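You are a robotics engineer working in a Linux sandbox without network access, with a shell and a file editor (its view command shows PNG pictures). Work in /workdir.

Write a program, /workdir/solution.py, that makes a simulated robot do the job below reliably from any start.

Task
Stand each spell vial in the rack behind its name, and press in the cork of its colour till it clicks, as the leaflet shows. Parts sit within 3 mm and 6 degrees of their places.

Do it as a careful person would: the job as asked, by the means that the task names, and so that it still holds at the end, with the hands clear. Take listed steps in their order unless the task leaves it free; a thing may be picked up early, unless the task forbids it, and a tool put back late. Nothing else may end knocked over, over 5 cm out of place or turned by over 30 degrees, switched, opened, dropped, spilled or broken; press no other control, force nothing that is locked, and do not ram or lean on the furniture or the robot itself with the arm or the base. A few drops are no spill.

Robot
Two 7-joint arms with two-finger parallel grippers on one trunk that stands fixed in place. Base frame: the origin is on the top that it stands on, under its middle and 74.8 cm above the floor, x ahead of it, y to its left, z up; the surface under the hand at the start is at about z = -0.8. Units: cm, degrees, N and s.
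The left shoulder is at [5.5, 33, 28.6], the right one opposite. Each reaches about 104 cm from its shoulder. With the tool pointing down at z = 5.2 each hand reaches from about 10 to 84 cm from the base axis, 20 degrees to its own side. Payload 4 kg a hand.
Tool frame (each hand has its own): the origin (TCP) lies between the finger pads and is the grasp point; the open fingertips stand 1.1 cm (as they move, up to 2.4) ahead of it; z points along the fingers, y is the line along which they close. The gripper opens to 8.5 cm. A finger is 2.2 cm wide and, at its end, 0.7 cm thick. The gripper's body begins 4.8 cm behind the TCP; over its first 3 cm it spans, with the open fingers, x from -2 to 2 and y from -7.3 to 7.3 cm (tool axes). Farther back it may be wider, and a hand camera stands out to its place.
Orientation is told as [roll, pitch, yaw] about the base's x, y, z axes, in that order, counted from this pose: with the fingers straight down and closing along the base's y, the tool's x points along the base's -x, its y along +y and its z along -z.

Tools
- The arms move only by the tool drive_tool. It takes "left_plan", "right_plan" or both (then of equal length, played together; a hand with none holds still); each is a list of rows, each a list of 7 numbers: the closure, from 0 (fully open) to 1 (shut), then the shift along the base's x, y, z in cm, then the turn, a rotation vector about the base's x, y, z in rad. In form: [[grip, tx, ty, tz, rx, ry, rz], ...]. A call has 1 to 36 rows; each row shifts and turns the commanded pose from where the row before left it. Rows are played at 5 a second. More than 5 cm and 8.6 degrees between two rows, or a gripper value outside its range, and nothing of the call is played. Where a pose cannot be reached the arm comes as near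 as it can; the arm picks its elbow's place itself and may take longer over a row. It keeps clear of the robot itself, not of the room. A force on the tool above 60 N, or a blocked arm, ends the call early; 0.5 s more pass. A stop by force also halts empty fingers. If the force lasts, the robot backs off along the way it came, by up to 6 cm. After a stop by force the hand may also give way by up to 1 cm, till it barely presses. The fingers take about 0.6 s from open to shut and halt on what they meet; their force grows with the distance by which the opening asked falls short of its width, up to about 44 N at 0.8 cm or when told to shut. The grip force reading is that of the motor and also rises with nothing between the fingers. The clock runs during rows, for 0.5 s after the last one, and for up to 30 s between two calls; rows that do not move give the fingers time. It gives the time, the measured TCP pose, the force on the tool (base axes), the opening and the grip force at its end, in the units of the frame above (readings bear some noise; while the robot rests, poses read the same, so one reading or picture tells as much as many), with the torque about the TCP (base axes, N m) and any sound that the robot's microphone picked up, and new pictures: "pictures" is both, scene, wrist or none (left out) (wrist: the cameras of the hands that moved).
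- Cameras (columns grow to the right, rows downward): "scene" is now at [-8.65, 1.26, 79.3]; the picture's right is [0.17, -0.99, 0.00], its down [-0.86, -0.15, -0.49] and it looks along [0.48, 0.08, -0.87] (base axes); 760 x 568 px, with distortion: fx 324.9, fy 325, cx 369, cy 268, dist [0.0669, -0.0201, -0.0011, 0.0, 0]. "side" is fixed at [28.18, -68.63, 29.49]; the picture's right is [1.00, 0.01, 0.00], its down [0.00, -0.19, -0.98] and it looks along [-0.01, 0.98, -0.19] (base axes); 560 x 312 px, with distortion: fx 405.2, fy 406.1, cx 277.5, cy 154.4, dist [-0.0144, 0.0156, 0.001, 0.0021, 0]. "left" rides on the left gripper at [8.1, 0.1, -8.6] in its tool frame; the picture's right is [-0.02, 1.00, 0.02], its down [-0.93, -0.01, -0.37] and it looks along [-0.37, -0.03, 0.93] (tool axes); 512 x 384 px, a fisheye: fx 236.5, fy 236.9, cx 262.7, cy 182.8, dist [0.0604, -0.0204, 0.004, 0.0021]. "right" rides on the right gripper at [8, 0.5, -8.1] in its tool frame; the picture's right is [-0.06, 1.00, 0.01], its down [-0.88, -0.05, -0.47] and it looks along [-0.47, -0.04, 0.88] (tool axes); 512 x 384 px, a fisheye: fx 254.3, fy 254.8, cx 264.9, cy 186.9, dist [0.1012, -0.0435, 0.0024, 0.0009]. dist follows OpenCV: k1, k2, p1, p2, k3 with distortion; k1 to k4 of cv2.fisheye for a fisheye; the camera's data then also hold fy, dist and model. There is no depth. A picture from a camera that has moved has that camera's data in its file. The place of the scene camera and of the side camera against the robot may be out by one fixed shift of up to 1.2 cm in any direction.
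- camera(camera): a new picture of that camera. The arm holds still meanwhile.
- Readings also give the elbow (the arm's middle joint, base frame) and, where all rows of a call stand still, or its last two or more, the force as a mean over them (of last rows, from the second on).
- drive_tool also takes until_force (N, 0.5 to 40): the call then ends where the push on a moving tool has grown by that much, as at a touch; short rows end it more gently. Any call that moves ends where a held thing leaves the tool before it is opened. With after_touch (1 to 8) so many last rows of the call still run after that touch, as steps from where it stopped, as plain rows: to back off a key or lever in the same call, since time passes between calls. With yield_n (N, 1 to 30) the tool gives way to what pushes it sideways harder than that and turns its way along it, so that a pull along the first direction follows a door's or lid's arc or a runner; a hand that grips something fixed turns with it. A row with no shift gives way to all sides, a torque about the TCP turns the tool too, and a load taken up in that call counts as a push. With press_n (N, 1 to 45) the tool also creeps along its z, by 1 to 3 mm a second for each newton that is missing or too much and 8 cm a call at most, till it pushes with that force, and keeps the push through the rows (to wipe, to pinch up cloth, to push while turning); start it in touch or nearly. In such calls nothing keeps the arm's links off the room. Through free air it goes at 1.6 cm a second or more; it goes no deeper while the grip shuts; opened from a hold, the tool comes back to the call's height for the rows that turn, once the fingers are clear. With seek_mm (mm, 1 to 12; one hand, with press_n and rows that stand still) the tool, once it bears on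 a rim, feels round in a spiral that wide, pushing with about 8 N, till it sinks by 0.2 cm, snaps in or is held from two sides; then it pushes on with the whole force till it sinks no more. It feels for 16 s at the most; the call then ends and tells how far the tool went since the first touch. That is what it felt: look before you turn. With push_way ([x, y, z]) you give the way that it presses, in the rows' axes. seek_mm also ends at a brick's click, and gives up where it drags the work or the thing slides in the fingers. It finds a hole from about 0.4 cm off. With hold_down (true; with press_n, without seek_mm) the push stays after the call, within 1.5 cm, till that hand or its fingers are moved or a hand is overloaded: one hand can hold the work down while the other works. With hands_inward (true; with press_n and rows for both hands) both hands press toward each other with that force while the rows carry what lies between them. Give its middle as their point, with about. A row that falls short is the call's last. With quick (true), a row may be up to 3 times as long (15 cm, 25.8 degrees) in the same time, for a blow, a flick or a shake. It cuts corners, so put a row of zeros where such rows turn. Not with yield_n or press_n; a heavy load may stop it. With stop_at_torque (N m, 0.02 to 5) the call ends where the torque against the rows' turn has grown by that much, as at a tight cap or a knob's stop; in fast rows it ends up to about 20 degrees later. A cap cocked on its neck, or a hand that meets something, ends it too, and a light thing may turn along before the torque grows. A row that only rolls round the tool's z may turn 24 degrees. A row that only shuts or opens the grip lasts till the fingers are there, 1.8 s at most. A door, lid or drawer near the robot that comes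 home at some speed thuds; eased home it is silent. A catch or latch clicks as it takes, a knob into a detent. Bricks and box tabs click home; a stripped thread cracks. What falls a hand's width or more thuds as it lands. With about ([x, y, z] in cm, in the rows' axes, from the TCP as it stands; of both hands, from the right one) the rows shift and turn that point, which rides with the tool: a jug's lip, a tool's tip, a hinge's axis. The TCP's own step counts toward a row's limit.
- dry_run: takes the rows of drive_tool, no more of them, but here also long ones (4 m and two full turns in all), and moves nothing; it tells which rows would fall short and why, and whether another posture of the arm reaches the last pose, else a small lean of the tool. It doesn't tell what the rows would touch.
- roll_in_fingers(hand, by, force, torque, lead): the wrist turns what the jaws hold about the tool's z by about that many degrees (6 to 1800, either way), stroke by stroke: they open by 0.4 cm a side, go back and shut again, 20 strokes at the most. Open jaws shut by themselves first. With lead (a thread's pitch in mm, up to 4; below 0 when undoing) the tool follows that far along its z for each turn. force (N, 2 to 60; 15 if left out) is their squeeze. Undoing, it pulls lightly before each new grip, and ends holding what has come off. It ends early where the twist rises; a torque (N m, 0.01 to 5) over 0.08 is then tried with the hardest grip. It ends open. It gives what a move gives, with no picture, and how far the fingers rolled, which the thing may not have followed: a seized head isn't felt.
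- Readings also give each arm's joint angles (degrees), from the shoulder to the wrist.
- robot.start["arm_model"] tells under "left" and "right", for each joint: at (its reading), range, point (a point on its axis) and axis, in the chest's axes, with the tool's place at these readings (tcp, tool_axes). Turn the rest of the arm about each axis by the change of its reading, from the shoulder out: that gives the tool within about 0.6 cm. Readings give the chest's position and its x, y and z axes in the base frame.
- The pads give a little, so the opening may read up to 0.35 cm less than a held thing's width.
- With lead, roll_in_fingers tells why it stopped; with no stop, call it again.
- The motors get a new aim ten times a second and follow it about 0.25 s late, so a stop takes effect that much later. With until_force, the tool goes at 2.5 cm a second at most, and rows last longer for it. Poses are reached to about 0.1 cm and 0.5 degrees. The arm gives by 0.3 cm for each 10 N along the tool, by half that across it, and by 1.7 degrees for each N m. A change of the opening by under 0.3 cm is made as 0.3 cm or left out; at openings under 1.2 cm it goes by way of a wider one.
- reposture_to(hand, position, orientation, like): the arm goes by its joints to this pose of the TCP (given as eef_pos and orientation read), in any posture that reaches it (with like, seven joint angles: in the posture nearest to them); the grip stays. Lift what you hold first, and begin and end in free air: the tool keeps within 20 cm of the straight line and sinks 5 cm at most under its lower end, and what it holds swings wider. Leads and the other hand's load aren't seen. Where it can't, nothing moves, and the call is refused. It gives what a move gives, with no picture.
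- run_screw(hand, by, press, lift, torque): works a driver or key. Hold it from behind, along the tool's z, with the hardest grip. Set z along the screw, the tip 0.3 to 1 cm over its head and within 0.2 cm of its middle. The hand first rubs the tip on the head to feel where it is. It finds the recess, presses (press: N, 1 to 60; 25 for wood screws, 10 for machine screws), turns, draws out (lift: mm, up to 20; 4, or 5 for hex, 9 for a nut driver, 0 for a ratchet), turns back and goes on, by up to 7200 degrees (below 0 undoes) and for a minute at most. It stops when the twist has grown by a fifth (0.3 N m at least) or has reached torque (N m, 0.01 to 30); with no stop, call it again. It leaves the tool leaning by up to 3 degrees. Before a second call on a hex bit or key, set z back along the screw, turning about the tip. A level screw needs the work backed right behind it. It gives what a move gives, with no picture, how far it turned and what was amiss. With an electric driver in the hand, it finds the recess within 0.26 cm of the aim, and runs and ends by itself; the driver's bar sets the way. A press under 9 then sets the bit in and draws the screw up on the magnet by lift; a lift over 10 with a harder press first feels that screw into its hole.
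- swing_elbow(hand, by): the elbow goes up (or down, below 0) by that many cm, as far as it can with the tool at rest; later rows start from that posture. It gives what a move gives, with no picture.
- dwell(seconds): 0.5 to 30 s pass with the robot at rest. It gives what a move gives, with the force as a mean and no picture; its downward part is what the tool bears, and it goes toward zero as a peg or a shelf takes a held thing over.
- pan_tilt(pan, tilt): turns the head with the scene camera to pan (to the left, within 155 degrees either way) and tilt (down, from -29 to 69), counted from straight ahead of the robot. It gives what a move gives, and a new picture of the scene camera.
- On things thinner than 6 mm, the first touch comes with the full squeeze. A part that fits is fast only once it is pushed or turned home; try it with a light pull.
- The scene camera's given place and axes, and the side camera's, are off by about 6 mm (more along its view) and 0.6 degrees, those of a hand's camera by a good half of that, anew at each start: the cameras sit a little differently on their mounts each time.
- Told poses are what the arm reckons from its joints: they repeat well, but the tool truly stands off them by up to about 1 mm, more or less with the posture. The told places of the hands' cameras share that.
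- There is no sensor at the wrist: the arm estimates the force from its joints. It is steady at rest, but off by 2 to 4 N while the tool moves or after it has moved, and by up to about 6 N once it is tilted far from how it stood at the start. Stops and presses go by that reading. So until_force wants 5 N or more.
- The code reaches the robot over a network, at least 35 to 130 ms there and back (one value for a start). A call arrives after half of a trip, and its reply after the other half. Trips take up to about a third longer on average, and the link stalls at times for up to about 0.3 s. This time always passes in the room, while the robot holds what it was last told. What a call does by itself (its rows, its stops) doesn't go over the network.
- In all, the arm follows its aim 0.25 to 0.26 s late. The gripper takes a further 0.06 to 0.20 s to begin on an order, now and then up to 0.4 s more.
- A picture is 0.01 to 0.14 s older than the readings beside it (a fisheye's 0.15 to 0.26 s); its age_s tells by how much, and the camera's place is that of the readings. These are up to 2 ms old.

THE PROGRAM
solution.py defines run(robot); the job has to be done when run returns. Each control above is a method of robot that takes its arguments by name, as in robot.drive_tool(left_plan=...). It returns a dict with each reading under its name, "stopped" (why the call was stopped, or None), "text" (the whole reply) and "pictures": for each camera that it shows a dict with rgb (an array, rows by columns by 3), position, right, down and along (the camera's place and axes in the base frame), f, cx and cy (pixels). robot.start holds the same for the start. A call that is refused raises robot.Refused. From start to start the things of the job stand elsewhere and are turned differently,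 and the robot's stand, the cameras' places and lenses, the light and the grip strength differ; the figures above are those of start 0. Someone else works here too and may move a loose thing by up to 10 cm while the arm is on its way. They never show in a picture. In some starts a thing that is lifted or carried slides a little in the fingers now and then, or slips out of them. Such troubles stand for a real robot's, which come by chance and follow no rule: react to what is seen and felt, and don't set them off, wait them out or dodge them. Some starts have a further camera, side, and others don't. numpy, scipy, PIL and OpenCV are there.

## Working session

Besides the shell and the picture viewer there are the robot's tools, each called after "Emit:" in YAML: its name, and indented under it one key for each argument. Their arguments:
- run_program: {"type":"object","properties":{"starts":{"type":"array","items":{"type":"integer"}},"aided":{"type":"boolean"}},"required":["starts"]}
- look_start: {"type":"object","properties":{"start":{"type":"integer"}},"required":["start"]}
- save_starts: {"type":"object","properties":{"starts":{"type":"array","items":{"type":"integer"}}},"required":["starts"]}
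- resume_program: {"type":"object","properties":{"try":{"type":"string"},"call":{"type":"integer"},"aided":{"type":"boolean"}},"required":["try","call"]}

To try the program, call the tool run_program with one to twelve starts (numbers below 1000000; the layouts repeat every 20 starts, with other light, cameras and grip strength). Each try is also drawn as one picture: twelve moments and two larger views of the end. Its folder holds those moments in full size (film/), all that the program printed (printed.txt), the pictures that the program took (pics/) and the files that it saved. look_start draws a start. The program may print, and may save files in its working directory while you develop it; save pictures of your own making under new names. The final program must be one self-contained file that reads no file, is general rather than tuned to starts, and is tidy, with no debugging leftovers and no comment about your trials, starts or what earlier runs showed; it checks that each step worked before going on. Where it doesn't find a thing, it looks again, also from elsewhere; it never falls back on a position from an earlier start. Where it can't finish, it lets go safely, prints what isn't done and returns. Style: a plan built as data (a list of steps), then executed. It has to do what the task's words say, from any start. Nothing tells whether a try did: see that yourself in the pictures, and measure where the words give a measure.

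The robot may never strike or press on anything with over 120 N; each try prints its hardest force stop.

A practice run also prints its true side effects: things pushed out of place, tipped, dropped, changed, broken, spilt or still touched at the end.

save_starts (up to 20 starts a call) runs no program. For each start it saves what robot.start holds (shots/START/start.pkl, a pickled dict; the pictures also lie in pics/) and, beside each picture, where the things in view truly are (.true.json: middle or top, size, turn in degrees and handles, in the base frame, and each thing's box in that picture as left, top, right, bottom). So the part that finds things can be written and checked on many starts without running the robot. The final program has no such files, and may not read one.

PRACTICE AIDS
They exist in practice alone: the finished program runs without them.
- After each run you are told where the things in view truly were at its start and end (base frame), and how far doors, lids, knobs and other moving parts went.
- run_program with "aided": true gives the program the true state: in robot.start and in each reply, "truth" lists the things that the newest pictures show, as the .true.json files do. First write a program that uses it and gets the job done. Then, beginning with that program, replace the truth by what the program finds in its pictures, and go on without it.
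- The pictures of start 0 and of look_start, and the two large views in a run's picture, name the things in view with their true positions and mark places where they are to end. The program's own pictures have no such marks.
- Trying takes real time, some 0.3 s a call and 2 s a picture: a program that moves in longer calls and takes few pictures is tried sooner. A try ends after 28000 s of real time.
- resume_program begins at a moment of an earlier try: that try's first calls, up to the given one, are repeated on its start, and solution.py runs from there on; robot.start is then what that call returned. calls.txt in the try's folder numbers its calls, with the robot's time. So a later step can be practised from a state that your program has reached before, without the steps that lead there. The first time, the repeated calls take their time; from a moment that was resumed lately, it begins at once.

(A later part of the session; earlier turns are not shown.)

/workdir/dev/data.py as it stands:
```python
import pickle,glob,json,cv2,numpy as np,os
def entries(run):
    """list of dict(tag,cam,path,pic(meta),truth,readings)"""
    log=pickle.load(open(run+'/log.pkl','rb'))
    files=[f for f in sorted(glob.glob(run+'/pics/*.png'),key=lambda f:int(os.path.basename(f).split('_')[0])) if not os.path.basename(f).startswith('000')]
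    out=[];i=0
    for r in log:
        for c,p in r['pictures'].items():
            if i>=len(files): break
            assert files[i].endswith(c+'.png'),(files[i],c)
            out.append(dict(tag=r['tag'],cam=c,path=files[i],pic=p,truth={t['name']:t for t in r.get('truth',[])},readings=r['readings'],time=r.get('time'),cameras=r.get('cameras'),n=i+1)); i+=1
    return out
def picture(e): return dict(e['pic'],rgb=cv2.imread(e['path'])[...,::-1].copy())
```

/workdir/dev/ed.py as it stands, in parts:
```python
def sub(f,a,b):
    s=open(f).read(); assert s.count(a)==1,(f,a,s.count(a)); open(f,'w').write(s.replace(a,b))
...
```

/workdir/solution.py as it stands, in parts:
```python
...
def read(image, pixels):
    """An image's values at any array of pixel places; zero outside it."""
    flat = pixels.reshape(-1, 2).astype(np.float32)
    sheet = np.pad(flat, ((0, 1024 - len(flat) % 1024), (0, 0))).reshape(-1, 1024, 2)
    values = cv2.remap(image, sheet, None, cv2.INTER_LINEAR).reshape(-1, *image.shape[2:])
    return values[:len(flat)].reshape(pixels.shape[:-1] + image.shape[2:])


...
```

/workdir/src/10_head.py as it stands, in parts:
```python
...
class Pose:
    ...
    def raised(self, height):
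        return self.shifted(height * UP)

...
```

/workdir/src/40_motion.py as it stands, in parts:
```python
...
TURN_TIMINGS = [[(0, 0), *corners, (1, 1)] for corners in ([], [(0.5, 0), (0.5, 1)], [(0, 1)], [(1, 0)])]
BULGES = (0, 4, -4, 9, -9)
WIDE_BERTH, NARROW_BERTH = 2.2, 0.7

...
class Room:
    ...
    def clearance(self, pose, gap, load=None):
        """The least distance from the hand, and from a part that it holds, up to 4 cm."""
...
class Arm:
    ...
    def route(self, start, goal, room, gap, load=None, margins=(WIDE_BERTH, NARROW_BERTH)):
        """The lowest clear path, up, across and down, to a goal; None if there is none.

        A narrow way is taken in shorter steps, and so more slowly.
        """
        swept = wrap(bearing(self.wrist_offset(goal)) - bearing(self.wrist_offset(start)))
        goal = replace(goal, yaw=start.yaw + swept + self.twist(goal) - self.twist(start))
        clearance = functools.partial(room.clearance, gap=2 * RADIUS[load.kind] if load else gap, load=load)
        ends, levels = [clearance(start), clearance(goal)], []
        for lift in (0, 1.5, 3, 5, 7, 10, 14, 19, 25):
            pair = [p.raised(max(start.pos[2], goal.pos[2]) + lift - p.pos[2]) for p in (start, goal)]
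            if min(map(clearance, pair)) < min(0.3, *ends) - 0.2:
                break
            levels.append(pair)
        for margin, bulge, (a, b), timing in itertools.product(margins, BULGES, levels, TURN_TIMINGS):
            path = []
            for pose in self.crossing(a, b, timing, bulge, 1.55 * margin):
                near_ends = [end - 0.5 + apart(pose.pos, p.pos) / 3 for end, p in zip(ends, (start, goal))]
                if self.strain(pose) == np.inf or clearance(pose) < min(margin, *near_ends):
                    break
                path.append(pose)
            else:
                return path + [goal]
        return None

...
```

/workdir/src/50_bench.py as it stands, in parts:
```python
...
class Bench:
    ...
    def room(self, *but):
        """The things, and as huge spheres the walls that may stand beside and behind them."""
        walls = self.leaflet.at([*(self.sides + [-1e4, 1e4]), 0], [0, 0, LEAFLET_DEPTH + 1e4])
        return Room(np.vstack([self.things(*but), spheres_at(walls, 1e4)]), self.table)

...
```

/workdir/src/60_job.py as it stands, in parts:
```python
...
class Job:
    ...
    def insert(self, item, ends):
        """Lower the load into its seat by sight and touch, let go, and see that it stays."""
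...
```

```bash
cd /workdir && cat src/60_job.py
```

```text
# ---------------------------------------------------------------- the steps

# Where a hand looks at the rack from: toward its own side, back, height, turn and tilt.
RACK_VIEWPOINTS = [(-10, -3, 22, 10, 0), (2, -6, 20, 20, 22), (-4, 0, 11, 70, 0),
                   (-8, -3, 19, 140, 0), (2, -2, 10, 15, -18)]
# Places (u, v) by the rack from above which a missing part is sought.
LOOKOUTS = [(0, -12), (-20, -8), (20, -8), (-20, 7), (20, 7), (-7, 6), (7, 6),
            (-16, -24), (16, -24), (36, -4)]
SIDES = [(-12, 0), (12, 0), (0, 11)]    # and such places round where it was last seen
HEAD_TURNS = [(0, 62), (25, 58), (-25, 58), (0, 45)]
FIRM_PRESS, GENTLE_PRESS = 52, 12   # on a cork that sits straight, and on one that does not
COCKED = 0.6                        # how much too high such a one stands


class Job:
    """The steps of the plan. Each does nothing if its work is done, and raises Trouble if it fails."""

    def __init__(self, robot):
        self.link = Link(robot)
        self.arms = [Arm(self.link, hand) for hand in ("right", "left")]
        self.arm = self.arms[0]     # the arm at work; the other one stays parked
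        self.taken = None           # the item that it took last
        self.bench = None
        self.surveyed = False

    def survey(self, _):
        """Find the rack, the leaflet and all parts, and learn how the hands' cameras sit."""
        if self.surveyed:
            return
        with suppress(Trouble):
            self.arms[0].park()
        for arm in reversed(self.arms):
            arm.park()
        self.bench = Bench(*self.look_round(), body_spheres(self.arms))
        self.bench.learn([view for arm in self.arms for view in self.look_at_rack(arm)])
        self.surveyed = True
        for item in VIALS + CORKS:
            with suppress(Trouble):
                self.find(item)

    def fit(self, item):
        """Stand a vial in its hole, or put a cork into its vial's mouth."""
        if not self.surveyed or (item in CORKS and Item(item.name, "vial") not in self.bench.seated):
            return
        for _ in range(5):
            self.find(item)
            if item in self.bench.seated:
                return
            if neighbour := in_the_way(self.bench, self.arms, item):
                self.pick(neighbour)
                self.put_down(neighbour)
                self.find(neighbour)
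                continue
            part = self.pick(item)
            stood = part.lean == 0 and self.bench.on_table(part)
            ends = seatings(self.bench, self.arm, item, self.arm.load) if stood else []
            if ends:
                self.insert(item, ends)
            else:
                self.put_down(item)
        raise Trouble(f"{title(item)} cannot be taken so that it goes into its place")

    def press(self, cork):
        """Press a cork with the shut fingers till it clicks; one that sits cocked has to be fitted anew."""
        bench = self.bench
        if not self.surveyed or cork not in bench.seated or cork in bench.clicked:
            return

        def on_top(yaw):
            return Pose(bench.seat(cork).at(HEIGHT["cork"] + tip_length(0)), yaw)

        room = bench.room()
        options = by_cost((pose_cost(bench, arm, on_top(yaw).raised(1.5), room, 0, 0.02) + 2 * arm.parked,
                           arm, on_top(yaw)) for arm in self.arms for yaw in range(0, 360, 12))
        path, view = self.approach(((arm, [top.raised(4), top]) for _, arm, top in options), PICK_GAP)
        self.check_seated(cork, view)
        arm, top, clicks = self.arm, on_top(path[0].yaw), self.link.clicks
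        arm.set_gap(0)
        arm.follow([top.raised(1.5)])
        if not arm.touch([top.raised(1), top.raised(-1)]):
            bench.forget(cork, top.pos)
            raise Trouble(f"the fingers did not meet {title(cork)}")
        pushed, proud = np.zeros(3), 0.0
        while self.link.clicks == clicks and pushed[2] > -4:
            force, proud = np.array(arm.reading("contact_force")), arm.pose.pos[2] - top.pos[2]
            if force[2] > (GENTLE_PRESS if proud > COCKED else FIRM_PRESS):
                break
            push = np.append(0.02 * force[:2], -0.35 if force[2] < 35 else -0.22)
            pushed += push
            if arm.nudge([push / 2] * 2)["stopped"]:
                break
        arm.nudge([-pushed / 3] * 3 + [2 * UP])
        if self.link.clicks == clicks:
            if proud > COCKED:
                bench.forget(cork, top.pos)
                bench.note(cork, Part("cork", bench.seat(cork).core + proud / 2 * UP), [view])
            raise Trouble(f"{title(cork)} did not click")
        bench.clicked.add(cork)

    def inspect(self, _):
        """See that every cork that was pressed in is still in its place."""
        if not self.surveyed:
            return
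        views = [self.look_at(self.bench.rack.at(u, 0, 2)) for u in (-7, 7)]
        self.bench.track_rack(views[-1])
        for cork in sorted(self.bench.clicked):
            if not any(self.bench.shows_seated(cork, [view], LIKELY) for view in views):
                self.check_seated(cork, self.look_at(self.bench.seat(cork).core - 6 * UP))

    # -- getting about and looking

    def use(self, arm):
        for other in self.arms:
            if other is not arm:
                other.park()
        self.arm = arm
        arm.get_ready(self.bench.rack.origin)

    def approach(self, options, gap):
        """Go to the start of the first (arm, path) that can be followed; gives that path and a view.

        If there is none, an empty arm folds up, so that the next try begins from a fresh posture.
        """
        fresh = self.arm.parked
        for arm, path in itertools.islice(options, 40):
            self.use(arm)
            way = arm.route(arm.pose, path[0], self.bench.room(), gap, arm.load)
            if way and arm.can_follow(way + path[1:]):
                arm.gap = gap
                return path, arm.look_from(way)
        if self.arm.load is None:
            self.arm.park()
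        raise (DeadEnd if fresh else Trouble)("no arm has a clear way there")

    def look_round(self):
        """The rack's and the leaflet's frames, as the head sees them."""
        for pan, tilt in HEAD_TURNS:
            view = View(self.link.call("pan_tilt", pan=pan, tilt=tilt)["pictures"]["scene"], Camera())
            ahead = Frame(np.array([35, 0, RACK_HEIGHT]), -90)
            rack_score, rack = spot_rack(view, ahead, 35, range(-180, 180, 3))
            behind = Frame(rack.at(0, 16, -RACK_HEIGHT), rack.yaw)
            leaflet_score, leaflet = spot_leaflet([view], behind, 16, range(-30, 31, 3), 0.7)
            if rack_score > 0.48 and leaflet_score > 0.33:
                return rack, leaflet
        raise Trouble("the rack and its leaflet are not to be seen")

    def look_at_rack(self, arm):
        views, rack, room = [], self.bench.rack, self.bench.room()
        for u, v, height, turn, tilt in RACK_VIEWPOINTS:
            place = rack.at(u * arm.side, v, height)
            poses = [arm.in_reach(Pose(place, rack.yaw + 90 + arm.side * (turn + more), tilt * share))
                     for more in range(0, 61, 15) for share in (1, 0.5)]
            options = ((arm, [pose]) for pose in poses
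                       if arm.strain(pose) < 1.5 and room.clearance(pose, FULL_GAP) > 3)
            with suppress(Trouble):
                views.append(self.approach(options, FULL_GAP)[1])
        if len(views) < 3:
            raise Trouble(f"the {arm.hand} hand cannot look at the rack from enough sides")
        return views

    def look_at(self, place):
        """A view of a place from above, by whichever hand gets there best."""
        options, room = [], self.bench.room()
        for arm, yaw, height in itertools.product(self.arms, range(0, 360, 20), (12.5, 16, 23)):
            wanted = Pose(place + height * UP - 4 * heading(yaw), yaw)
            pose = arm.in_reach(wanted)
            if room.clearance(pose, FULL_GAP) > 2.5:
                askew = abs(wrap(yaw - self.bench.rack.yaw - 90))
                cost = arm.strain(pose) + 1.5 * arm.parked + height / 10 + askew / 90
                cost += apart(pose.pos, wanted.pos) / 4 + 2 * room.hides(place, pose.eye)
                options.append((cost, arm, pose))
        return self.approach(((arm, [pose]) for _, arm, pose in by_cost(options)), FULL_GAP)[1]

    def find(self, item):
        """If a part's place is not known, look for it: first where it was last, then all round."""
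        bench, views = self.bench, []
        places = [bench.rack.at(u, v) for u, v in LOOKOUTS]
        if item in bench.last_seen:
            last = Frame(bench.last_seen[item], bench.rack.yaw)
            places = [last.at(u, v) for u, v in SIDES] + sorted(places, key=lambda p: apart(p, last.origin))
        for place in places:
            if bench.knows(item):
                return
            with suppress(Trouble):
                views.append(self.look_at(np.append(place[:2], bench.table)))
                bench.track_rack(views[-1])
                if len(views) >= len(SIDES):
                    bench.trace(item, views, place, 22, SURE)
        if views and not bench.knows(item):
            bench.trace(item, views, bench.rack.at(0, -10), 45, LIKELY)
        if not bench.knows(item):
            raise DeadEnd(f"{title(item)} is not to be found")

    def check_seated(self, item, view, least=FAINT):
        self.bench.track_rack(view)
        if not self.bench.shows_seated(item, [view], least):
            self.bench.forget(item, self.bench.seat(item).core)
            raise Trouble(f"{title(item)} does not show in its place")

    # -- handling a part

    def pick(self, item):
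        """Take a loose part, checking on the way down that it is still there; tells how it rested."""
        bench = self.bench
        path, from_above = self.approach(transfers(bench, self.arms, item), PICK_GAP)
        arm, planned, expected = self.arm, path[1], bench.loose[item]
        bench.tried_grasps.append(planned)
        bench.refresh(item, from_above)
        part = bench.confirm(item, [from_above], 1.2)
        if angle_between(part.axis, expected.axis) > 22:
            raise Trouble(f"{title(item)} does not lie as it seemed to")
        swerve = part.lies * wrap(bearing(part.axis) - bearing(expected.axis))
        grasp = replace(planned, yaw=planned.yaw + swerve).bringing(planned.to_tool(expected), part.core)
        if bench.room(item).clearance(grasp, PICK_GAP) < 0.1:
            raise Trouble(f"there is no room for the fingers at {title(item)}")
        close_up = arm.look_from([grasp.backed(HOVER - 1.5), grasp], stride=0.5, until_force=10)
        rough, part = crosswise(grasp, part), bench.confirm(item, [from_above, close_up], 0.3, shaded=True)
        arm.set_gap(0)
        if not arm.grips:
            bench.let_down(item)
            raise Trouble(f"the fingers missed {title(item)}")
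        if arm.reading("finger_gap") > 2 * RADIUS[item.kind] + 0.13 and not rough:
            bench.forget(item, part.core)
            raise Trouble(f"{title(item)} is askew in the fingers")
        if part.lean:
            bench.fallen.add(item)
        self.taken, held = item, arm.pose.to_tool(bench.loose.pop(item))
        arm.load = Part(item.kind, held.core * [1, 0, 1], unit(held.axis * [1, rough, 1]))
        arm.follow([arm.pose.raised(LIFT)], stride=1.5)
        return part

    def check_load(self, item, view):
        """See that the part is still held; gives how far it seems to have slid down in the fingers."""
        arm = self.arm
        if not arm.grips:
            raise Trouble(f"{title(item)} has left the fingers")
        view = copy.copy(view)
        view.clear = np.ones_like(view.clear)
        held, most = arm.pose.to_base(arm.load), 0.4 * HEIGHT[item.kind]
        slid = refine([view], replace(held, core=held.core - most / 2 * UP), item.name, most / 2, UP[None])
        was, now = (ratings([view], part)[item.name] for part in (held, slid))
        slide = held.core[2] - slid.core[2]
        return slide if 0.25 < slide < most and now > max(1.2 * was, LIKELY) else 0.0

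    def carry(self, item, ends):
        """Bring the load above the first of some (cost, pose) that can be reached.

        Gives that pose, and how far the load has slid.
        """
        options = ((self.arm, [end.raised(SINK[item.kind] + LIFT), end]) for _, end in ends)
        path, view = self.approach(options, 0)
        slide = self.check_load(item, view)
        self.bench.track_rack(view)
        return path[1], slide

    def insert(self, item, ends):
        """Lower the load into its seat by sight and touch, let go, and see that it stays."""
        arm, bench, sink = self.arm, self.bench, SINK[item.kind]
        (end, slide), clicks = self.carry(item, ends), self.link.clicks

        def home():
            return end.bringing(arm.load, bench.seat(item).core)

        def height():
            return arm.pose.pos[2] - home().pos[2]

        def on_rim():
            return height() > sink - 0.55 and arm.grips

        for _ in range(3):
            aim = home().raised(sink + slide + 1)
            view = arm.look_from(arm.way_to(aim, bench.room()), stride=1.0, until_force=10)
            slide = self.check_load(item, view)
            bench.track_rack(view)
            if apart(aim.pos, home().pos) > 0.8:
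                continue
            touched = arm.touch([home().raised(height() - 0.4), home().raised(-0.8)])
            if touched and on_rim():    # it may only have grazed the rim
                touched = arm.touch([arm.pose.raised(-0.8 - height())])
            if touched and on_rim():
                arm.play(arm.still(3), press_n=10, seek_mm=5, push_way=[0, 0, -1])
            if touched and height() < max(sink - 0.55, slide + 0.4):
                break
            arm.drive([arm.pose.raised(sink + slide + 2 - height())], stride=1.0)
        else:
            raise Trouble(f"{title(item)} does not go into its place")
        felt_right = abs(height() - slide) < 0.5
        self.check_seated(item, self.let_go(RELEASE_GAP), FAINT if felt_right else SURE)
        bench.seated.add(item)
        if self.link.clicks > clicks and item in CORKS:
            bench.clicked.add(item)

    def put_down(self, item):
        """Set the load on a free spot of the table; one that had fallen has to be sought there afresh."""
        arm, bench = self.arm, self.bench
        self.carry(item, (end for lean in UNPROPPED[item.kind]
                          for end in stopovers(bench, self.arms, lean, arm, item, arm.load)))
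        part = arm.pose.to_base(arm.load)
        if not arm.touch([arm.pose.raised(bench.table - part.ground - 0.8)]):
            raise Trouble("the table was not felt")
        view = self.let_go(PICK_GAP)
        if part.lean or item in bench.fallen:
            bench.forget(item, part.core)
        else:
            bench.note(item, Part(item.kind, part.core + (bench.table - part.ground) * UP), [view])
            bench.confirm(item, [view], 1.2)

    def let_go(self, gap):
        """Open the fingers and draw back; gives a view from there."""
        arm, pose = self.arm, self.arm.pose
        arm.set_gap(gap)
        arm.load = None
        try:
            return arm.look_from([arm.pose.backed(HOVER)], leeway=2.0)
        except Trouble:
            self.bench.forget(self.taken, pose.pos)
            raise

    def recover(self):
        """After trouble: put down what is still held, note what was lost, and get the hand clear."""
        arm, item = self.arm, self.taken
        if arm.parked or self.bench is None:
            return
        if arm.load is not None:
            self.link.call("dwell", seconds=1.0)
            if arm.grips:
                with suppress(Trouble):
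                    self.put_down(item)
        if arm.load is not None:
            if arm.grips:
                arm.touch([arm.pose.raised(self.bench.table - arm.pose.pos[2])])
            self.bench.forget(item, arm.pose.pos)
            arm.load = None
        arm.set_gap(max(arm.gap, RELEASE_GAP))
        if arm.pose.pos[2] < self.bench.table + 9:
            arm.drive([arm.pose.backed(HOVER)])

    def undone(self):
        if not self.surveyed:
            return ["the kit was not found"]
        return ([f"{title(item)} is not in its place" for item in VIALS + CORKS
                 if item not in self.bench.seated]
                + [f"{title(cork)} has not clicked" for cork in CORKS if cork not in self.bench.clicked])


# ---------------------------------------------------------------- the plan

PLAN = ([("survey", None)]
        + [("fit", vial) for vial in VIALS]
        + [(action, cork) for cork in CORKS for action in ("fit", "press")]
        + [("inspect", None)])
TRIES, ROUNDS = 6, 3


def execute(job, action, item):
    for _ in range(TRIES):
        try:
            getattr(job, action)(item)
            return
        except Trouble as trouble:
            print(f"{action}: {trouble}")
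            with suppress(Trouble):
                job.recover()
            if isinstance(trouble, DeadEnd):
                return


def run(robot):
    job = Job(robot)
    for _ in range(ROUNDS):
        for action, item in PLAN:
            execute(job, action, item)
        if not job.undone():
            break
    with suppress(Trouble):
        job.arm.park()
    print("Not done: " + "; ".join(job.undone()) if job.undone() else "All vials stand corked in the rack.")
```

```bash
cd /workdir && cat src/30_parts.py; cat /tmp/a2.py /tmp/a3.py /tmp/l1.py dev/ed.py dev/tr.sh dev/ev.sh
```

```text
# ---------------------------------------------------------------- vials and corks in pictures

# Each stuff's colours with the rack as grey: flanks show all but the last, tops all but the first.
SHADES = {
    "black": [(20, 17, 14), (36, 32, 28), (76, 71, 67), (112, 107, 104)],
    "white": [(120, 110, 94), (160, 150, 133), (236, 230, 216), (252, 252, 252)],
    "green": [(12, 36, 12), (34, 80, 35), (84, 172, 94), (122, 217, 131)],
    "red": [(80, 20, 18), (125, 30, 36), (138, 38, 18), (200, 58, 34), (205, 50, 66), (242, 102, 100)],
    "purple": [(46, 24, 45), (74, 37, 80), (150, 80, 190), (196, 120, 240)],
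    "yellow": [(90, 63, 11), (165, 128, 28), (226, 194, 48), (244, 238, 125), (250, 252, 215)],
    "salt": [(38, 35, 34), (50, 46, 43), (88, 81, 74), (108, 102, 95)],
    "ash": [(84, 74, 62), (165, 161, 148), (190, 188, 177), (235, 235, 226)],
    "sage": [(56, 60, 36), (66, 70, 45), (112, 118, 85), (150, 161, 114)],
    "rose": [(82, 52, 45), (108, 62, 58), (150, 72, 77), (215, 100, 112)],
    "lavender": [(68, 57, 64), (84, 71, 86), (112, 96, 126), (165, 145, 192)],
    "marigold": [(96, 64, 40), (140, 94, 48), (184, 128, 52), (255, 210, 104)],
    "ring": [(45, 42, 38), (85, 76, 66), (135, 118, 98), (180, 165, 145)],
    "paper": [(120, 100, 74), (190, 168, 130), (252, 248, 225), (255, 255, 255)],
    "plug": [(90, 58, 34), (180, 125, 75), (245, 205, 150), (255, 235, 190)],
}
FAIR_SCORE = {"vial": 0.62, "cork": 0.76}   # what a part in plain sight scores before scaling
FEWEST_EDGES = 17       # a picture that shows fewer of a part's edges has less say
CAMOUFLAGE = 0.6        # how much fainter an edge may be where the ground has the surface's colour


@functools.cache
def likeness_table(surface, name):
    """How much each colour (in steps of 4) looks like a surface of a named part, from 0 to 1."""
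    stuff = {"band": COLOUR_OF[name], "cap": COLOUR_OF[name], "powder": name}.get(surface.split()[0], surface)
    ramps = [np.array(SHADES[stuff][1:] if surface.endswith("top") else SHADES[stuff][:-1])]
    if neighbour := {"ring": name, "cap brim": "paper"}.get(surface):     # thin ones get tinted
        ramps += [0.7 * ramps[0] + 0.3 * np.array(shade) for shade in SHADES[neighbour][:3]]
    levels = np.arange(2, 256, 4, dtype=np.float32)
    tones, least = tone(np.stack(np.meshgrid(levels, levels, levels, indexing="ij"), -1)), np.inf
    for ramp in ramps:
        for shade in tone(np.linspace(ramp[:-1], ramp[1:], 5).reshape(-1, 3)):
            off, leeway = tones - np.float32(shade), 0.045 + 0.2 * shade.std()
            least = np.minimum(least, off.var(-1) / leeway ** 2 + off.mean(-1) ** 2 / 0.25 ** 2)
    return np.float32(np.exp(-least / 2))


def likeness(colours, surface, name):
    steps = np.minimum(colours, 255).astype(np.uint8) // 4
    return likeness_table(surface, name)[tuple(np.moveaxis(steps, -1, 0))]


def read_order(views, rack):
    """Where along the rack each name's hole is, told by the coloured patch beside the name.

    Glare bleaches the patches, so only how they differ from each other counts.
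    """
    points = rack.at(HOLE_U[:, None] + spread(1.5, 0.5), np.mean(PATCH_V))
    samples = [np.where(view.shows(points)[..., None] > 0.99, view.colours(points), np.nan) for view in views]
    patches = np.nanmedian(np.hstack(samples), axis=1)
    if np.isnan(patches).any():
        raise Trouble("the rack's names are not all to be seen")
    paints = np.array([np.mean(SHADES[COLOUR_OF[name]], axis=0) for name in NAMES])
    return dict(zip(NAMES, HOLE_U[linear_sum_assignment(-paints @ patches.T)[1]]))


@functools.cache
def outline(kind):
    """A part's edges as seen from any side, grouped by the surface that they bound.

    Each row holds height, radius, the place round the axis (0 faces the eye, 1 is the flank,
    2 the back), the way into the surface (up, outward), the surface's depth, and how much the
    edge counts: always, when seen from above, and when seen from the side.
    """
    def arc(height, radius, places, way, depth, counts):
        return [(height, radius, place, *way, depth, *counts) for place in places]

    def flanks(heights, radius, counts):
        return [row for h in heights for row in arc(h, radius, (-1, 1), (0, -1), 0.5, counts)]

    front, back, side = np.linspace(-0.7, 0.7, 5), np.linspace(1.1, 2.9, 9), (-0.6, 0, 2.5)
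    if kind == "vial":
        edges = {"ring": arc(5.57, 1.24, back, (-1, -1), 0.1, (0, 3, 0)),
                 "powder top": arc(5.55, 0.93, np.linspace(0, 3.5, 8), (0, -1), 0.5, (-0.5, 2, 0)),
                 "powder": flanks((0.8, 1.5, 2.1), 0.92, (-0.8, 0, 2)),
                 "band": arc(5.55, 1.24, front, (-1, 0), 0.35, side)
                 + arc(4.8, 1.24, front[::2], (1, 0), 0.35, side) + flanks([5.2], 1.24, side),
                 "paper": arc(2.9, 1.24, front, (1, 0), 0.4, side) + flanks((3.2, 4.4), 1.24, side)}
    else:
        near, plug_side = back - 2, (-0.5, -1.5, 1.5)
        edges = {"cap top": arc(2.15, 1.25, back, (-1, -1), 0.5, (-0.3, 4, 0))
                 + arc(2.2, 1.22, front, (1, -1), 0.5, (0, 1.2, 0)),
                 "cap": arc(2.33, 1.1, front, (-1, 0), 0.5, (-9, 0, 10))
                 + arc(1.1, 1.27, near, (1, -1), 0.5, (1, 5, 0)) + flanks([1.7], 1.3, side),
                 "cap brim": arc(2.15, 1.25, near, (-1, -1), 0.3, (-0.3, -4, 0))
                 + arc(1.1, 1.27, (1.1, 1.35, 2.65, 2.9), (1, -1), 0.2, (-1.5, -4, 0)),
                 "plug": arc(0, 0.8, back[::2], (1, -1), 0.5, (0, -5, 0))
                 + arc(0, 0.8, front[::2], (1, 0), 0.5, (-4, 0, 5)) + flanks((0.3, 0.7), 0.87, plug_side)
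                 + arc(1.1, 0.9, front[::2], (-1, -1), 0.4, (0, -3, 0))}
    return {surface: np.array(rows) for surface, rows in edges.items()}


def probes(eye, feet, axes, edges, step):
    """For each pose and edge: points just inside, deeper in and just outside, and the edge's weight."""
    height, radius, place, up, outward, depth, always, above, aside = edges.T[..., None]
    axes = axes[:, None]
    centres = feet[:, None] + height * axes
    sight = unit(eye - centres)
    steep = (sight * axes).sum(-1, keepdims=True)
    flat, toward = np.sqrt(1.000001 - steep ** 2), unit(sight - steep * axes)
    off_axis = flat * np.linalg.norm(eye - centres, axis=-1, keepdims=True)
    angle = place * np.pi / 2
    angle = angle - np.arcsin(np.minimum(radius / off_axis, 0.8)) * np.sin(angle)
    radial = np.cos(angle) * toward + np.sin(angle) * np.cross(axes, toward)
    points, inward = centres + radius * radial, unit(up * axes + outward * radial)
    stretch = step / np.sqrt(np.maximum(1 - (inward * sight).sum(-1, keepdims=True) ** 2, 0.06))
    depths = np.array([np.minimum(stretch, depth), np.minimum(2 * stretch, 1.3 * depth), -stretch])
    return points + depths * inward, np.clip(always + above * steep + aside * flat, 0, 1)[..., 0]


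def pooled(verdicts):
    """The mean of several pictures' (scores, say); a score that is barely backed counts less."""
    return sum(score * say for score, say in verdicts) / np.hypot(sum(say for _, say in verdicts), 4.0)


def rate(views, kind, names, cores, axes, step=0.25):
    """How well pictures bear out poses of a part, for each name and pose: about 1 for a true one."""
    verdicts = []
    for view in views:
        total, seen, whole = 0, 1e-6, 0
        probe_step = max(step, 1.3 / view.scale(cores).max())
        for surface, edges in outline(kind).items():
            points, weights = probes(view.place, cores - CORE[kind] * axes, axes, edges, probe_step)
            colours, shown = view.colours(points), weights * view.shows(points[0])
            inside, deeper, outside = np.stack([likeness(colours, surface, name) for name in names], 1)
            plain_step = PLAIN_STEP * (1 - CAMOUFLAGE * outside)
            votes = contrast(colours[0], colours[2], plain_step) * np.maximum(inside, deeper)
            total = total + np.sqrt(shown.sum(-1) * (shown * votes).sum(-1))
            seen, whole = seen + shown.sum(-1), whole + weights.sum(-1)
        share = seen / np.maximum(whole, FEWEST_EDGES)
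        verdicts.append(((total / seen) ** 2, view.scale(cores) * np.clip(2 * share - 1, 0, 1)))
    return pooled(verdicts) / FAIR_SCORE[kind]


def ratings(views, part):
    return dict(zip(NAMES, rate(views, part.kind, NAMES, part.core[None], part.axis[None])[:, 0]))


def beliefs(views, part):
    """A part's ratings, with 0 for the names that another one clearly beats."""
    scores = ratings(views, part)
    return {name: score * (score > 0.8 * max(scores.values())) for name, score in scores.items()}


def all_pairs(cores, axes):
    return np.repeat(cores, len(axes), 0), np.tile(axes, (len(cores), 1))


def refine(views, part, name, reach, ways=LEVEL):
    """Shift a part along some ways to where it fits best; one that lies is also turned."""
    for step in (0.3, 0.1, 0.03):
        shifts = np.array(list(itertools.product(spread(reach, step), repeat=len(ways)))) @ ways
        turns = np.outer(spread(50 * step * part.lies, 25 * step), UP)
        axes = Rotation.from_rotvec(turns, degrees=True).apply(part.axis)
        cores, axes = all_pairs(part.core + shifts, axes)
        scores = rate(views, part.kind, [name], cores, axes, step)[0]
        weights = np.maximum(scores - 0.93 * scores.max(), 0) + 1e-9
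        weights *= np.linalg.norm(cores - cores[scores.argmax()], axis=1) < 3.5 * step
        part, reach = Part(part.kind, weights @ cores / weights.sum(), unit(weights @ axes)), 1.4 * step
    return part


def sightings(views, kind, names, spots, lean):
    """Parts that may rest on some of the spots, with a given lean, as the pictures show them."""
    cores = spots + RESTS[kind][lean] * UP
    promise = []
    for view in views:
        colours = view.colours(cores)
        like = np.max([likeness(colours, s, n) for s in outline(kind) for n in names], axis=0)
        promise.append((read(view.oddness, view.project(cores)) * (0.3 + like),
                        view.scale(cores) * view.shows(cores)))
    (cos, sin, _), (yaws, most) = heading(lean), (range(0, 360, 15), 700) if 0 < lean < 180 else ([0], 3000)
    cores, axes = all_pairs(cores[np.argsort(-pooled(promise))[:most]],
                            [cos * UP + sin * heading(yaw) for yaw in yaws])
    scores, found = rate(views, kind, names, cores, axes, 0.3), []
    while scores.max(initial=0) > 0.3 and len(found) < 2 * len(names) + 2:
        name, best = np.unravel_index(scores.argmax(), scores.shape)
        found.append(refine(views, Part(kind, cores[best], axes[best]), names[name], 0.3))
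        scores[:, apart(cores, cores[best]) < 2] = 0
    return found


import sys; sys.path.insert(0,'/workdir/dev')
from p1 import *
import cam as _c
_t=_c.truth; _c.truth=lambda k:_t(1145)
for dx in (0,-.4,-1):
    job,b=bench_of(1145); it=Item('ash','cork')
    for o in VIALS+CORKS[:1]: b.loose.pop(o); b.seated.add(o)
    b.loose[Item('rose','cork')].core[:2]=9.4,13.7
    b.loose[it].core[0]+=dx
    for a in job.arms:
        a.parked=True
        print(dx,a.hand,[(round(c,1),round(p.yaw),p.tilt) for c,p in map(lambda o:(float(o[0]),o[1]),grasps(b,a,it))])
    t0=time.time()
    print('  ',[(arm.hand[0],round(path[1].yaw),path[1].tilt,path[-1].pos[:2].round().tolist(),bool(arm.route(ready(arm,b),path[0],b.room(),PICK_GAP))) for arm,path in itertools.islice(transfers(b,job.arms,it),12)],'%.0fs'%(time.time()-t0))
import sys; sys.path.insert(0,'/workdir/dev')
from p1 import *
import cam as _c
from collections import Counter
_t=_c.truth; _c.truth=lambda k:_t(1145)
job,b=bench_of(1145); it=Item('ash','cork')
for o in VIALS+CORKS[:1]: b.loose.pop(o); b.seated.add(o)
b.loose[Item('rose','cork')].core[:2]=9.4,13.7
b.loose[it].core[0]-=.4
arm=job.arms[0]; room=b.room(); start=ready(arm,b)
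def info(p):
    o=arm.wrist_offset(p); n,f=arm.reach_limits(o[2]); out=np.hypot(*o[:2])
    return 'out %.1f far %.1f bend %s twist %.0f clr %.1f'%(out,f,round(angle_between(o-arm.elbow_offset(o),p.axes[:,2])) if n<out<f else None,arm.twist(p),room.clearance(p,PICK_GAP))
print('start',start,info(start))
for yaw in (176,168):
    goal=grasp_pose(b.loose[it],yaw,-25).backed(HOVER)
    for h in (0,5,10,15,20,25,start.pos[2]-goal.pos[2]):
        p=goal.raised(h); q=arm.in_reach(p); print(yaw,round(h),info(p),'|',q.pos.round(1),info(q))
    swept = wrap(bearing(arm.wrist_offset(goal)) - bearing(arm.wrist_offset(start)))
    goal = replace(goal, yaw=start.yaw + swept + arm.twist(goal) - arm.twist(start))
    for timing in TURN_TIMINGS:
        P=list(arm.crossing(start,goal.raised(start.pos[2]-goal.pos[2]),timing,0,1.1)); c=[room.clearance(p,PICK_GAP) for p in P]; k=int(np.argmin(c))
        print('   ',sum(arm.strain(p)==np.inf for p in P),len(P),k,P[k].pos.round(),round(P[k].yaw),info(P[k]))
import sys; sys.path.insert(0,'/workdir/dev')
import cam, os, numpy as np
from collections import defaultdict
G=defaultdict(lambda: defaultdict(list))
for s in sorted(int(x) for x in os.listdir('/workdir/shots') if x.isdigit()):
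    t=cam.truth(s)
    r=t.get('vial rack')
    if not r: print('norack',s); continue
    G[s%20][(round(r['centre'][0]),round(r['centre'][1]),r['yaw'])].append(s)
for k in sorted(G):
    print(k,{a:(b if len(b)<4 else len(b)) for a,b in G[k].items()})
def sub(f,a,b):
    s=open(f).read(); assert s.count(a)==1,(f,a,s.count(a)); open(f,'w').write(s.replace(a,b))
def between(f,a,b,new):
    s=open(f).read(); assert s.count(a)==1,(f,a,s.count(a)); i=s.index(a); j=s.index(b,i+len(a)); open(f,'w').write(s[:i]+new+s[j:])
H,C,P,M,B,J=['/workdir/src/'+x for x in('10_head.py','20_camera.py','30_parts.py','40_motion.py','50_bench.py','60_job.py')]
#!/bin/bash
# usage: tr.sh run [from to]
sed 's/np.float64//g;s/np.str_//g;s/array//g;s/  */ /g' /workdir/runs/$1/trace.txt | awk -v a=${2:-0} -v b=${3:-99999} '$1>=a && $1<=b' | cut -c1-${W:-200}
#!/bin/bash
# events of a run
/workdir/dev/tr.sh $1 ${2:-0} ${3:-99999} | grep "FAULT\|MOVED\|search.*((\|PRINT\|REFUSED\|blocked\|leant\|ELBOW${G:+\\|$G}" | grep -v "grooved\|forced drop" | awk '{k=$2 $3 $4 $5; if(k!=p || $2!="PRINT") print; p=k}' | sed 's/fit\.//;s/Item(name=//;s/, kind=/ /;s/find.look_at.approach//;s/ yaw [-0-9.]*//;s/[()\x27]//g' | cut -c1-${C:-130}
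```

```bash
cd /workdir && cat > /tmp/e.py <<'EOF'
import sys; sys.path.insert(0,'/workdir/dev')
from ed import *
sub(M,'''        ends, levels = [clearance(start), clearance(goal)], []
        for lift in (0, 1.5, 3, 5, 7, 10, 14, 19, 25):
            pair = [p.raised(max(start.pos[2], goal.pos[2]) + lift - p.pos[2]) for p in (start, goal)]
            if min(map(clearance, pair)) < min(0.3, *ends) - 0.2:
                break
            levels.append(pair)
''','''        ends, levels = [clearance(start), clearance(goal)], []
        low, high = sorted([start.pos[2], goal.pos[2]])
        for heights in (high + np.array(LIFTS), np.arange(high - 4, max(low, room.table + OVER_PARTS), -4)):
            for height in heights:
                pair = [p.raised(height - p.pos[2]) for p in (start, goal)]
                if min(map(clearance, pair)) < min(0.3, *ends) - 0.2:
                    break
                levels.append(pair)
''')
sub(M,'''BULGES = (0, 4, -4, 9, -9)
''','''BULGES, LIFTS = (0, 4, -4, 9, -9), (0, 1.5, 3, 5, 7, 10, 14, 19, 25)
OVER_PARTS = 13.0                   # a height at which the hand clears any loose part
''')
sub(M,'''        """The lowest clear path, up, across and down, to a goal; None if there is none.

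        A narrow way is taken in shorter steps, and so more slowly.''','''        """A clear path to a goal: to some height, across and on to the goal; None if there is none.

        A narrow way is taken in shorter steps, and so more slowly.''')
EOF
python /tmp/e.py && cat dev/p1.py dev/lib.py && time python /tmp/a2.py
```

```text
from lib import *
import cam
def bench_of(i):
    job=Job(FakeRobot(i)); tr={**cam.truth(i+20),**cam.truth(i)}
    b=Bench(true_rack(tr),true_leaflet(tr),body_spheres(job.arms)); b.hole_u=dict(zip(NAMES,HOLE_U))
    for it in VIALS+CORKS:
        if title(it)[4:] in tr:
            p=true_part(tr,it); p.core[2]=b.table+CORE[it.kind]; b.loose[it]=p
        else: print('  no truth',it)
    [b.make_room(p.core,ELBOW_ROOM) for p in b.loose.values()]; job.bench=b
    return job,b
def ready(arm,b):
    az=bearing(b.rack.origin-arm.shoulder); got={}
    class L:
        readings=arm.link.readings
        def call(s,c,**a): got.update(a); return {'stopped':None}
    l=arm.link; arm.link=L(); arm.fold(az,READY_BENDS); arm.link=l
    r,t,y=got['orientation']; return Pose(np.array(got['position']),y,t,r)
if __name__=='__main__':
  for i in map(int,sys.argv[1:]):
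    job,b=bench_of(i); out=[]; cur=None; pose=None; T=0
    for a in job.arms: a.parked=True
    for it in VIALS+CORKS:
        if it not in b.loose: b.seated.add(it); continue
        for k in range(4):
            t0=time.time(); n=0; ok=False
            for arm,path in transfers(b,job.arms,it):
                n+=1
                st=pose if arm is cur else ready(arm,b)
                if arm.route(st,path[0],b.room(),PICK_GAP): ok=True; break
            if not ok: out.append(f'FAIL {it} {b.loose[it].core.round()} n={n}'); break
            cur=arm
            for a in job.arms: a.parked=a is not arm
            load=path[1].to_tool(b.loose.pop(it)); ends=seatings(b,arm,it,load); T=max(T,time.time()-t0)
            out.append(f'{arm.hand[0]}{path[1].tilt:+.0f}'+('' if n==1 else f'#{n}')+('' if ends else '>'))
            if ends: b.seated.add(it); pose=ends[0][1].backed(HOVER); break
            end=next(e for l in RESTS[it.kind] for e in stopovers(b,job.arms,l,arm,it,load))[1]; b.loose[it]=end.to_base(load); pose=end.backed(HOVER)
    print(i,'T%.1f'%T,*out,flush=True)
import glob,re,sys,time
for f in sorted(glob.glob('/workdir/src/[1-6]*.py')): exec(compile(open(f).read(),f,'exec'))
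from data import *
def save(p,im): cv2.imwrite('/workdir/pics/'+p,np.clip(im,0,255).astype(np.uint8)[...,::-1])
def pose_of(e):
    r=e['readings'];h=e['cam']; roll,tilt,yaw=r[h+'_orientation']; return Pose(np.array(r[h+'_eef_pos'],float),yaw,tilt,roll)
CORN=np.array(list(itertools.product((-1,1),repeat=3)))
def view_of(e,camera=None):
    v=View(picture(e),camera or Camera())
    if e['cam'] in('left','right'):
        p=pose_of(e); m,h,_=hand_boxes(e['readings'][e['cam']+'_finger_gap'])
        for a,b in zip(m,h):
            if a[2]>-5: v.hide(p.pos+(a+CORN*b)@p.axes.T)
    return v
def true_rack(tr):
    t=tr['vial rack']; return Frame(np.r_[t['centre'][:2],t['foot_top_z'][1]],t['yaw'])
def true_leaflet(tr):
    t=tr['leaflet']; return Frame(np.r_[t['centre'][:2],t['foot_top_z'][0]]-9.5*heading(t['yaw']+90),t['yaw'])
def true_part(tr,item):
    t=tr[title(item)[4:]]; return Part(item.kind,np.r_[t['centre'][:2],(sum(t['foot_top_z'])+t['centre'][2])/3-HEIGHT[item.kind]/2+CORE[item.kind]])
def crop(v,parts,size=(200,240),z=2.5):
    p=parts[0]; c=v.project(p.at(4.0 if p.kind=='vial' else 1.2)); M=np.array([[-z,0,size[0]/2+z*c[0]],[0,-z,size[1]/2+z*c[1]]])
    im=cv2.warpAffine(v.raw*v.camera.gains,M,size,flags=cv2.INTER_CUBIC)
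    for p,col in zip(parts,((0,255,255),(255,0,255))):
        (a,_,b),w=probes(v.place,p.at(0)[None],p.axis[None],np.vstack(list(outline(p.kind).values())),0)
        for q in v.project(a[w>.3]): cv2.circle(im,tuple(np.round(M@[*q,1]).astype(int).tolist()),1,col,-1)
    return im
def sheet(crops,n=8,name='m.png'):
    crops=list(crops)+[crops[0]*0]*(-len(crops)%n); save(name,np.vstack([np.hstack(crops[i:i+n]) for i in range(0,len(crops),n)]))
class FakeRobot:
    def __init__(s,i): s.start=pickle.load(open(f'/workdir/shots/{i}/start.pkl','rb'))

def load_run(run):
    E=entries(run)
    if E[-1]['cameras']: cams={h:Camera(*c) for h,c in E[-1]['cameras'].items()}
    else: cams={h:Camera(*c) for h,c in pickle.load(open('/workdir/dev/cal2.pkl','rb'))[run][0].items()}
    cams['scene']=Camera()
    return E,cams
def breakdown(v,p,name,step=.25):
    o=[]
    for surface,edges in outline(p.kind).items():
        (inner,_,outer),w=probes(v.place,p.at(0)[None],p.axis[None],edges,max(step,1.3/v.scale(p.core)))
        ins=v.colours(inner); out=v.colours(outer); sh=w*v.shows(inner)+1e-9
        c=contrast(ins,out); l=likeness(ins,surface,name); m=lambda x:np.round((sh[...,None]*x).sum((0,1))/sh.sum()).astype(int)
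        if sh.sum()>.5: o.append('%s w%.0f c%.2f l%.2f %s/%s'%(surface,sh.sum(),(sh*c).sum()/sh.sum(),(sh*l).sum()/sh.sum(),m(ins),m(out)))
    return ' | '.join(o)


def belief(views, part, name):
    return beliefs(views, part)[name]

def true_pose(views,tr,item,table):
    """Best-fitting pose with the true middle and lean (the truth doesn't tell which way it leans)."""
    t=tr[title(item)[4:]]; k=item.kind; lean=min(RESTS[k],key=lambda l:abs(l-t['tilt'])); c,s,_=heading(lean)
    axes=np.array([c*UP+s*heading(y) for y in range(0,360,5)]); cores=np.array(t['centre'])+(CORE[k]-HEIGHT[k]/2)*axes
    if abs(cores[0,2]-table-RESTS[k][lean])<.5: cores[:,2]=table+RESTS[k][lean]
    j=rate(views,k,[item.name],cores,axes)[0].argmax(); return Part(k,cores[j],axes[j])
0 right [(5.0, 176, -25), (5.1, 168, -25), (5.6, 160, -25)]
0 left []
   [('r', 176, -25, [19.0, -2.0], True), ('r', 168, -25, [19.0, -2.0], True), ('r', 160, -25, [19.0, -2.0], True), ('r', 176, -25, [17.0, 17.0], True), ('r', 168, -25, [17.0, 17.0], True), ('r', 160, -25, [17.0, 17.0], True)] 4s
-0.4 right [(6.2, 176, -25), (6.2, 168, -25)]
-0.4 left []
   [('r', 176, -25, [18.0, 22.0], True), ('r', 168, -25, [19.0, -2.0], True), ('r', 176, -25, [17.0, 17.0], True), ('r', 168, -25, [17.0, 17.0], True)] 6s
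-1 right [(8.7, 176, -25), (8.8, 168, -25)]
-1 left []
   [('r', 176, -25, [19.0, 21.0], True), ('r', 168, -25, [19.0, 21.0], True), ('r', 176, -25, [13.0, 23.0], True)] 4s
real	0m16.868s
user	0m17.359s
sys	0m0.048s
```

```bash
cd /workdir && (for g in "0 1 2 3 4" "5 6 7 8 9" "10 11 12 13 14" "15 16 17 18 19"; do python dev/p1.py $g & done; wait) | sort -n; awk 'length>110' src/*.py; cat src/[1-6]*.py dev/harness.py > solution.py; python -c "import ast;ast.parse(open('solution.py').read())"; ls runs | tail -5
```

```text
0 T2.7 r-15 r+0 r+0 r+0 l+0 l+0 r+0 r+0 r+0 r+0 r+15 r+15
1 T2.6 r+0 r+0 r+0 l+0 l-15 l+0 r+0 r+0 r+0 r+0 r+0 r+0
2 T2.9 r-15 r+0 r+0 l+0 r+0 r+0 r+15 r+0 l+0 l+0 l+0 l+15
3 T2.6 r-25 r+0 r-25 l+0 r-15 r+0 r+0 r+0 r+0 r+0 r+0 l+0
4 T3.5 r-25 l+0 r-35> r+0 l+0 r+0 r+0 r+0 r+0 r+15 r+0 r+15 r+0
5 T3.0 r+0 l+0 l+0 l+0 l+0 l+0 l+25 r+0 l+15 r+0 r+0 r+15
6 T2.7 r+0 l-25 l+0 l-25 l+0 l+0 l+0 r+0 r+15 r+0 r+15 l+0
7 T2.9 r+0 r+0 l+0 l+0 l+15 l+0 l+0 r+0 r+0 r+0 l+0 l+15
8 T2.5 r-25 l+0 r+0 l+0 l+0 l+0 l+0 r+0 r+15 r+0 r+0 r+15
9 T2.6 r-15 r+0 l+0 l+0 l+0 l+0 l+15 r+0 r+0 r+0 l+0 l+0
10 T2.9 r-15 r+0 r+15 r+0 l-15 l+0 l+15 r+0 r+0 r+0 l+15 l+15
11 T2.2 l+15 l+0 l+15 l+0 l+0 l+0 r+0 r+0 r+0 r+0 l+0 l+0
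12 T5.3 r+0 r+15 r+25 r+0 r-25 r+0 r+0 r-25 r+25 r+0 r+15 r+0
13 T2.9 r+0 r+15 r+15 l+0 l+0 l+0 l+0 l+0 l+0 r+0 r+15 r+0
14 T2.7 r-15 r+0 r+15 l+0 l+0 l+0 r+0 r+0 r+0 r+0 r+0 r+0
15 T3.0 r+0 l-15 l+0 l+0 l+0 l-15 l+0 r+0 l+0 l+0 l+15 l+0
16 T2.6 r+0 r+0 r+0 l+0 l+0 l+0 l+0 r+0 r+0 r+0 r+0 r+0
17 T3.0 r+0 r+0 r+0 l+0 l-15 l+0 l+0 r+0 r+0 r+0 r+15 r+0
18 T2.7 r+0 r+0 r+15 l+0 l+0 l+0 l+0 r+0 l+0 r+0 r+0 r+0
19 T2.5 r+0 r+0 r+0 l+0 l+15 l+0 l+0 r+0 r+0 r+0 r+0 r+0
042_start1145
042_start222224
042_start31400
042_start360005
042_start987645
```

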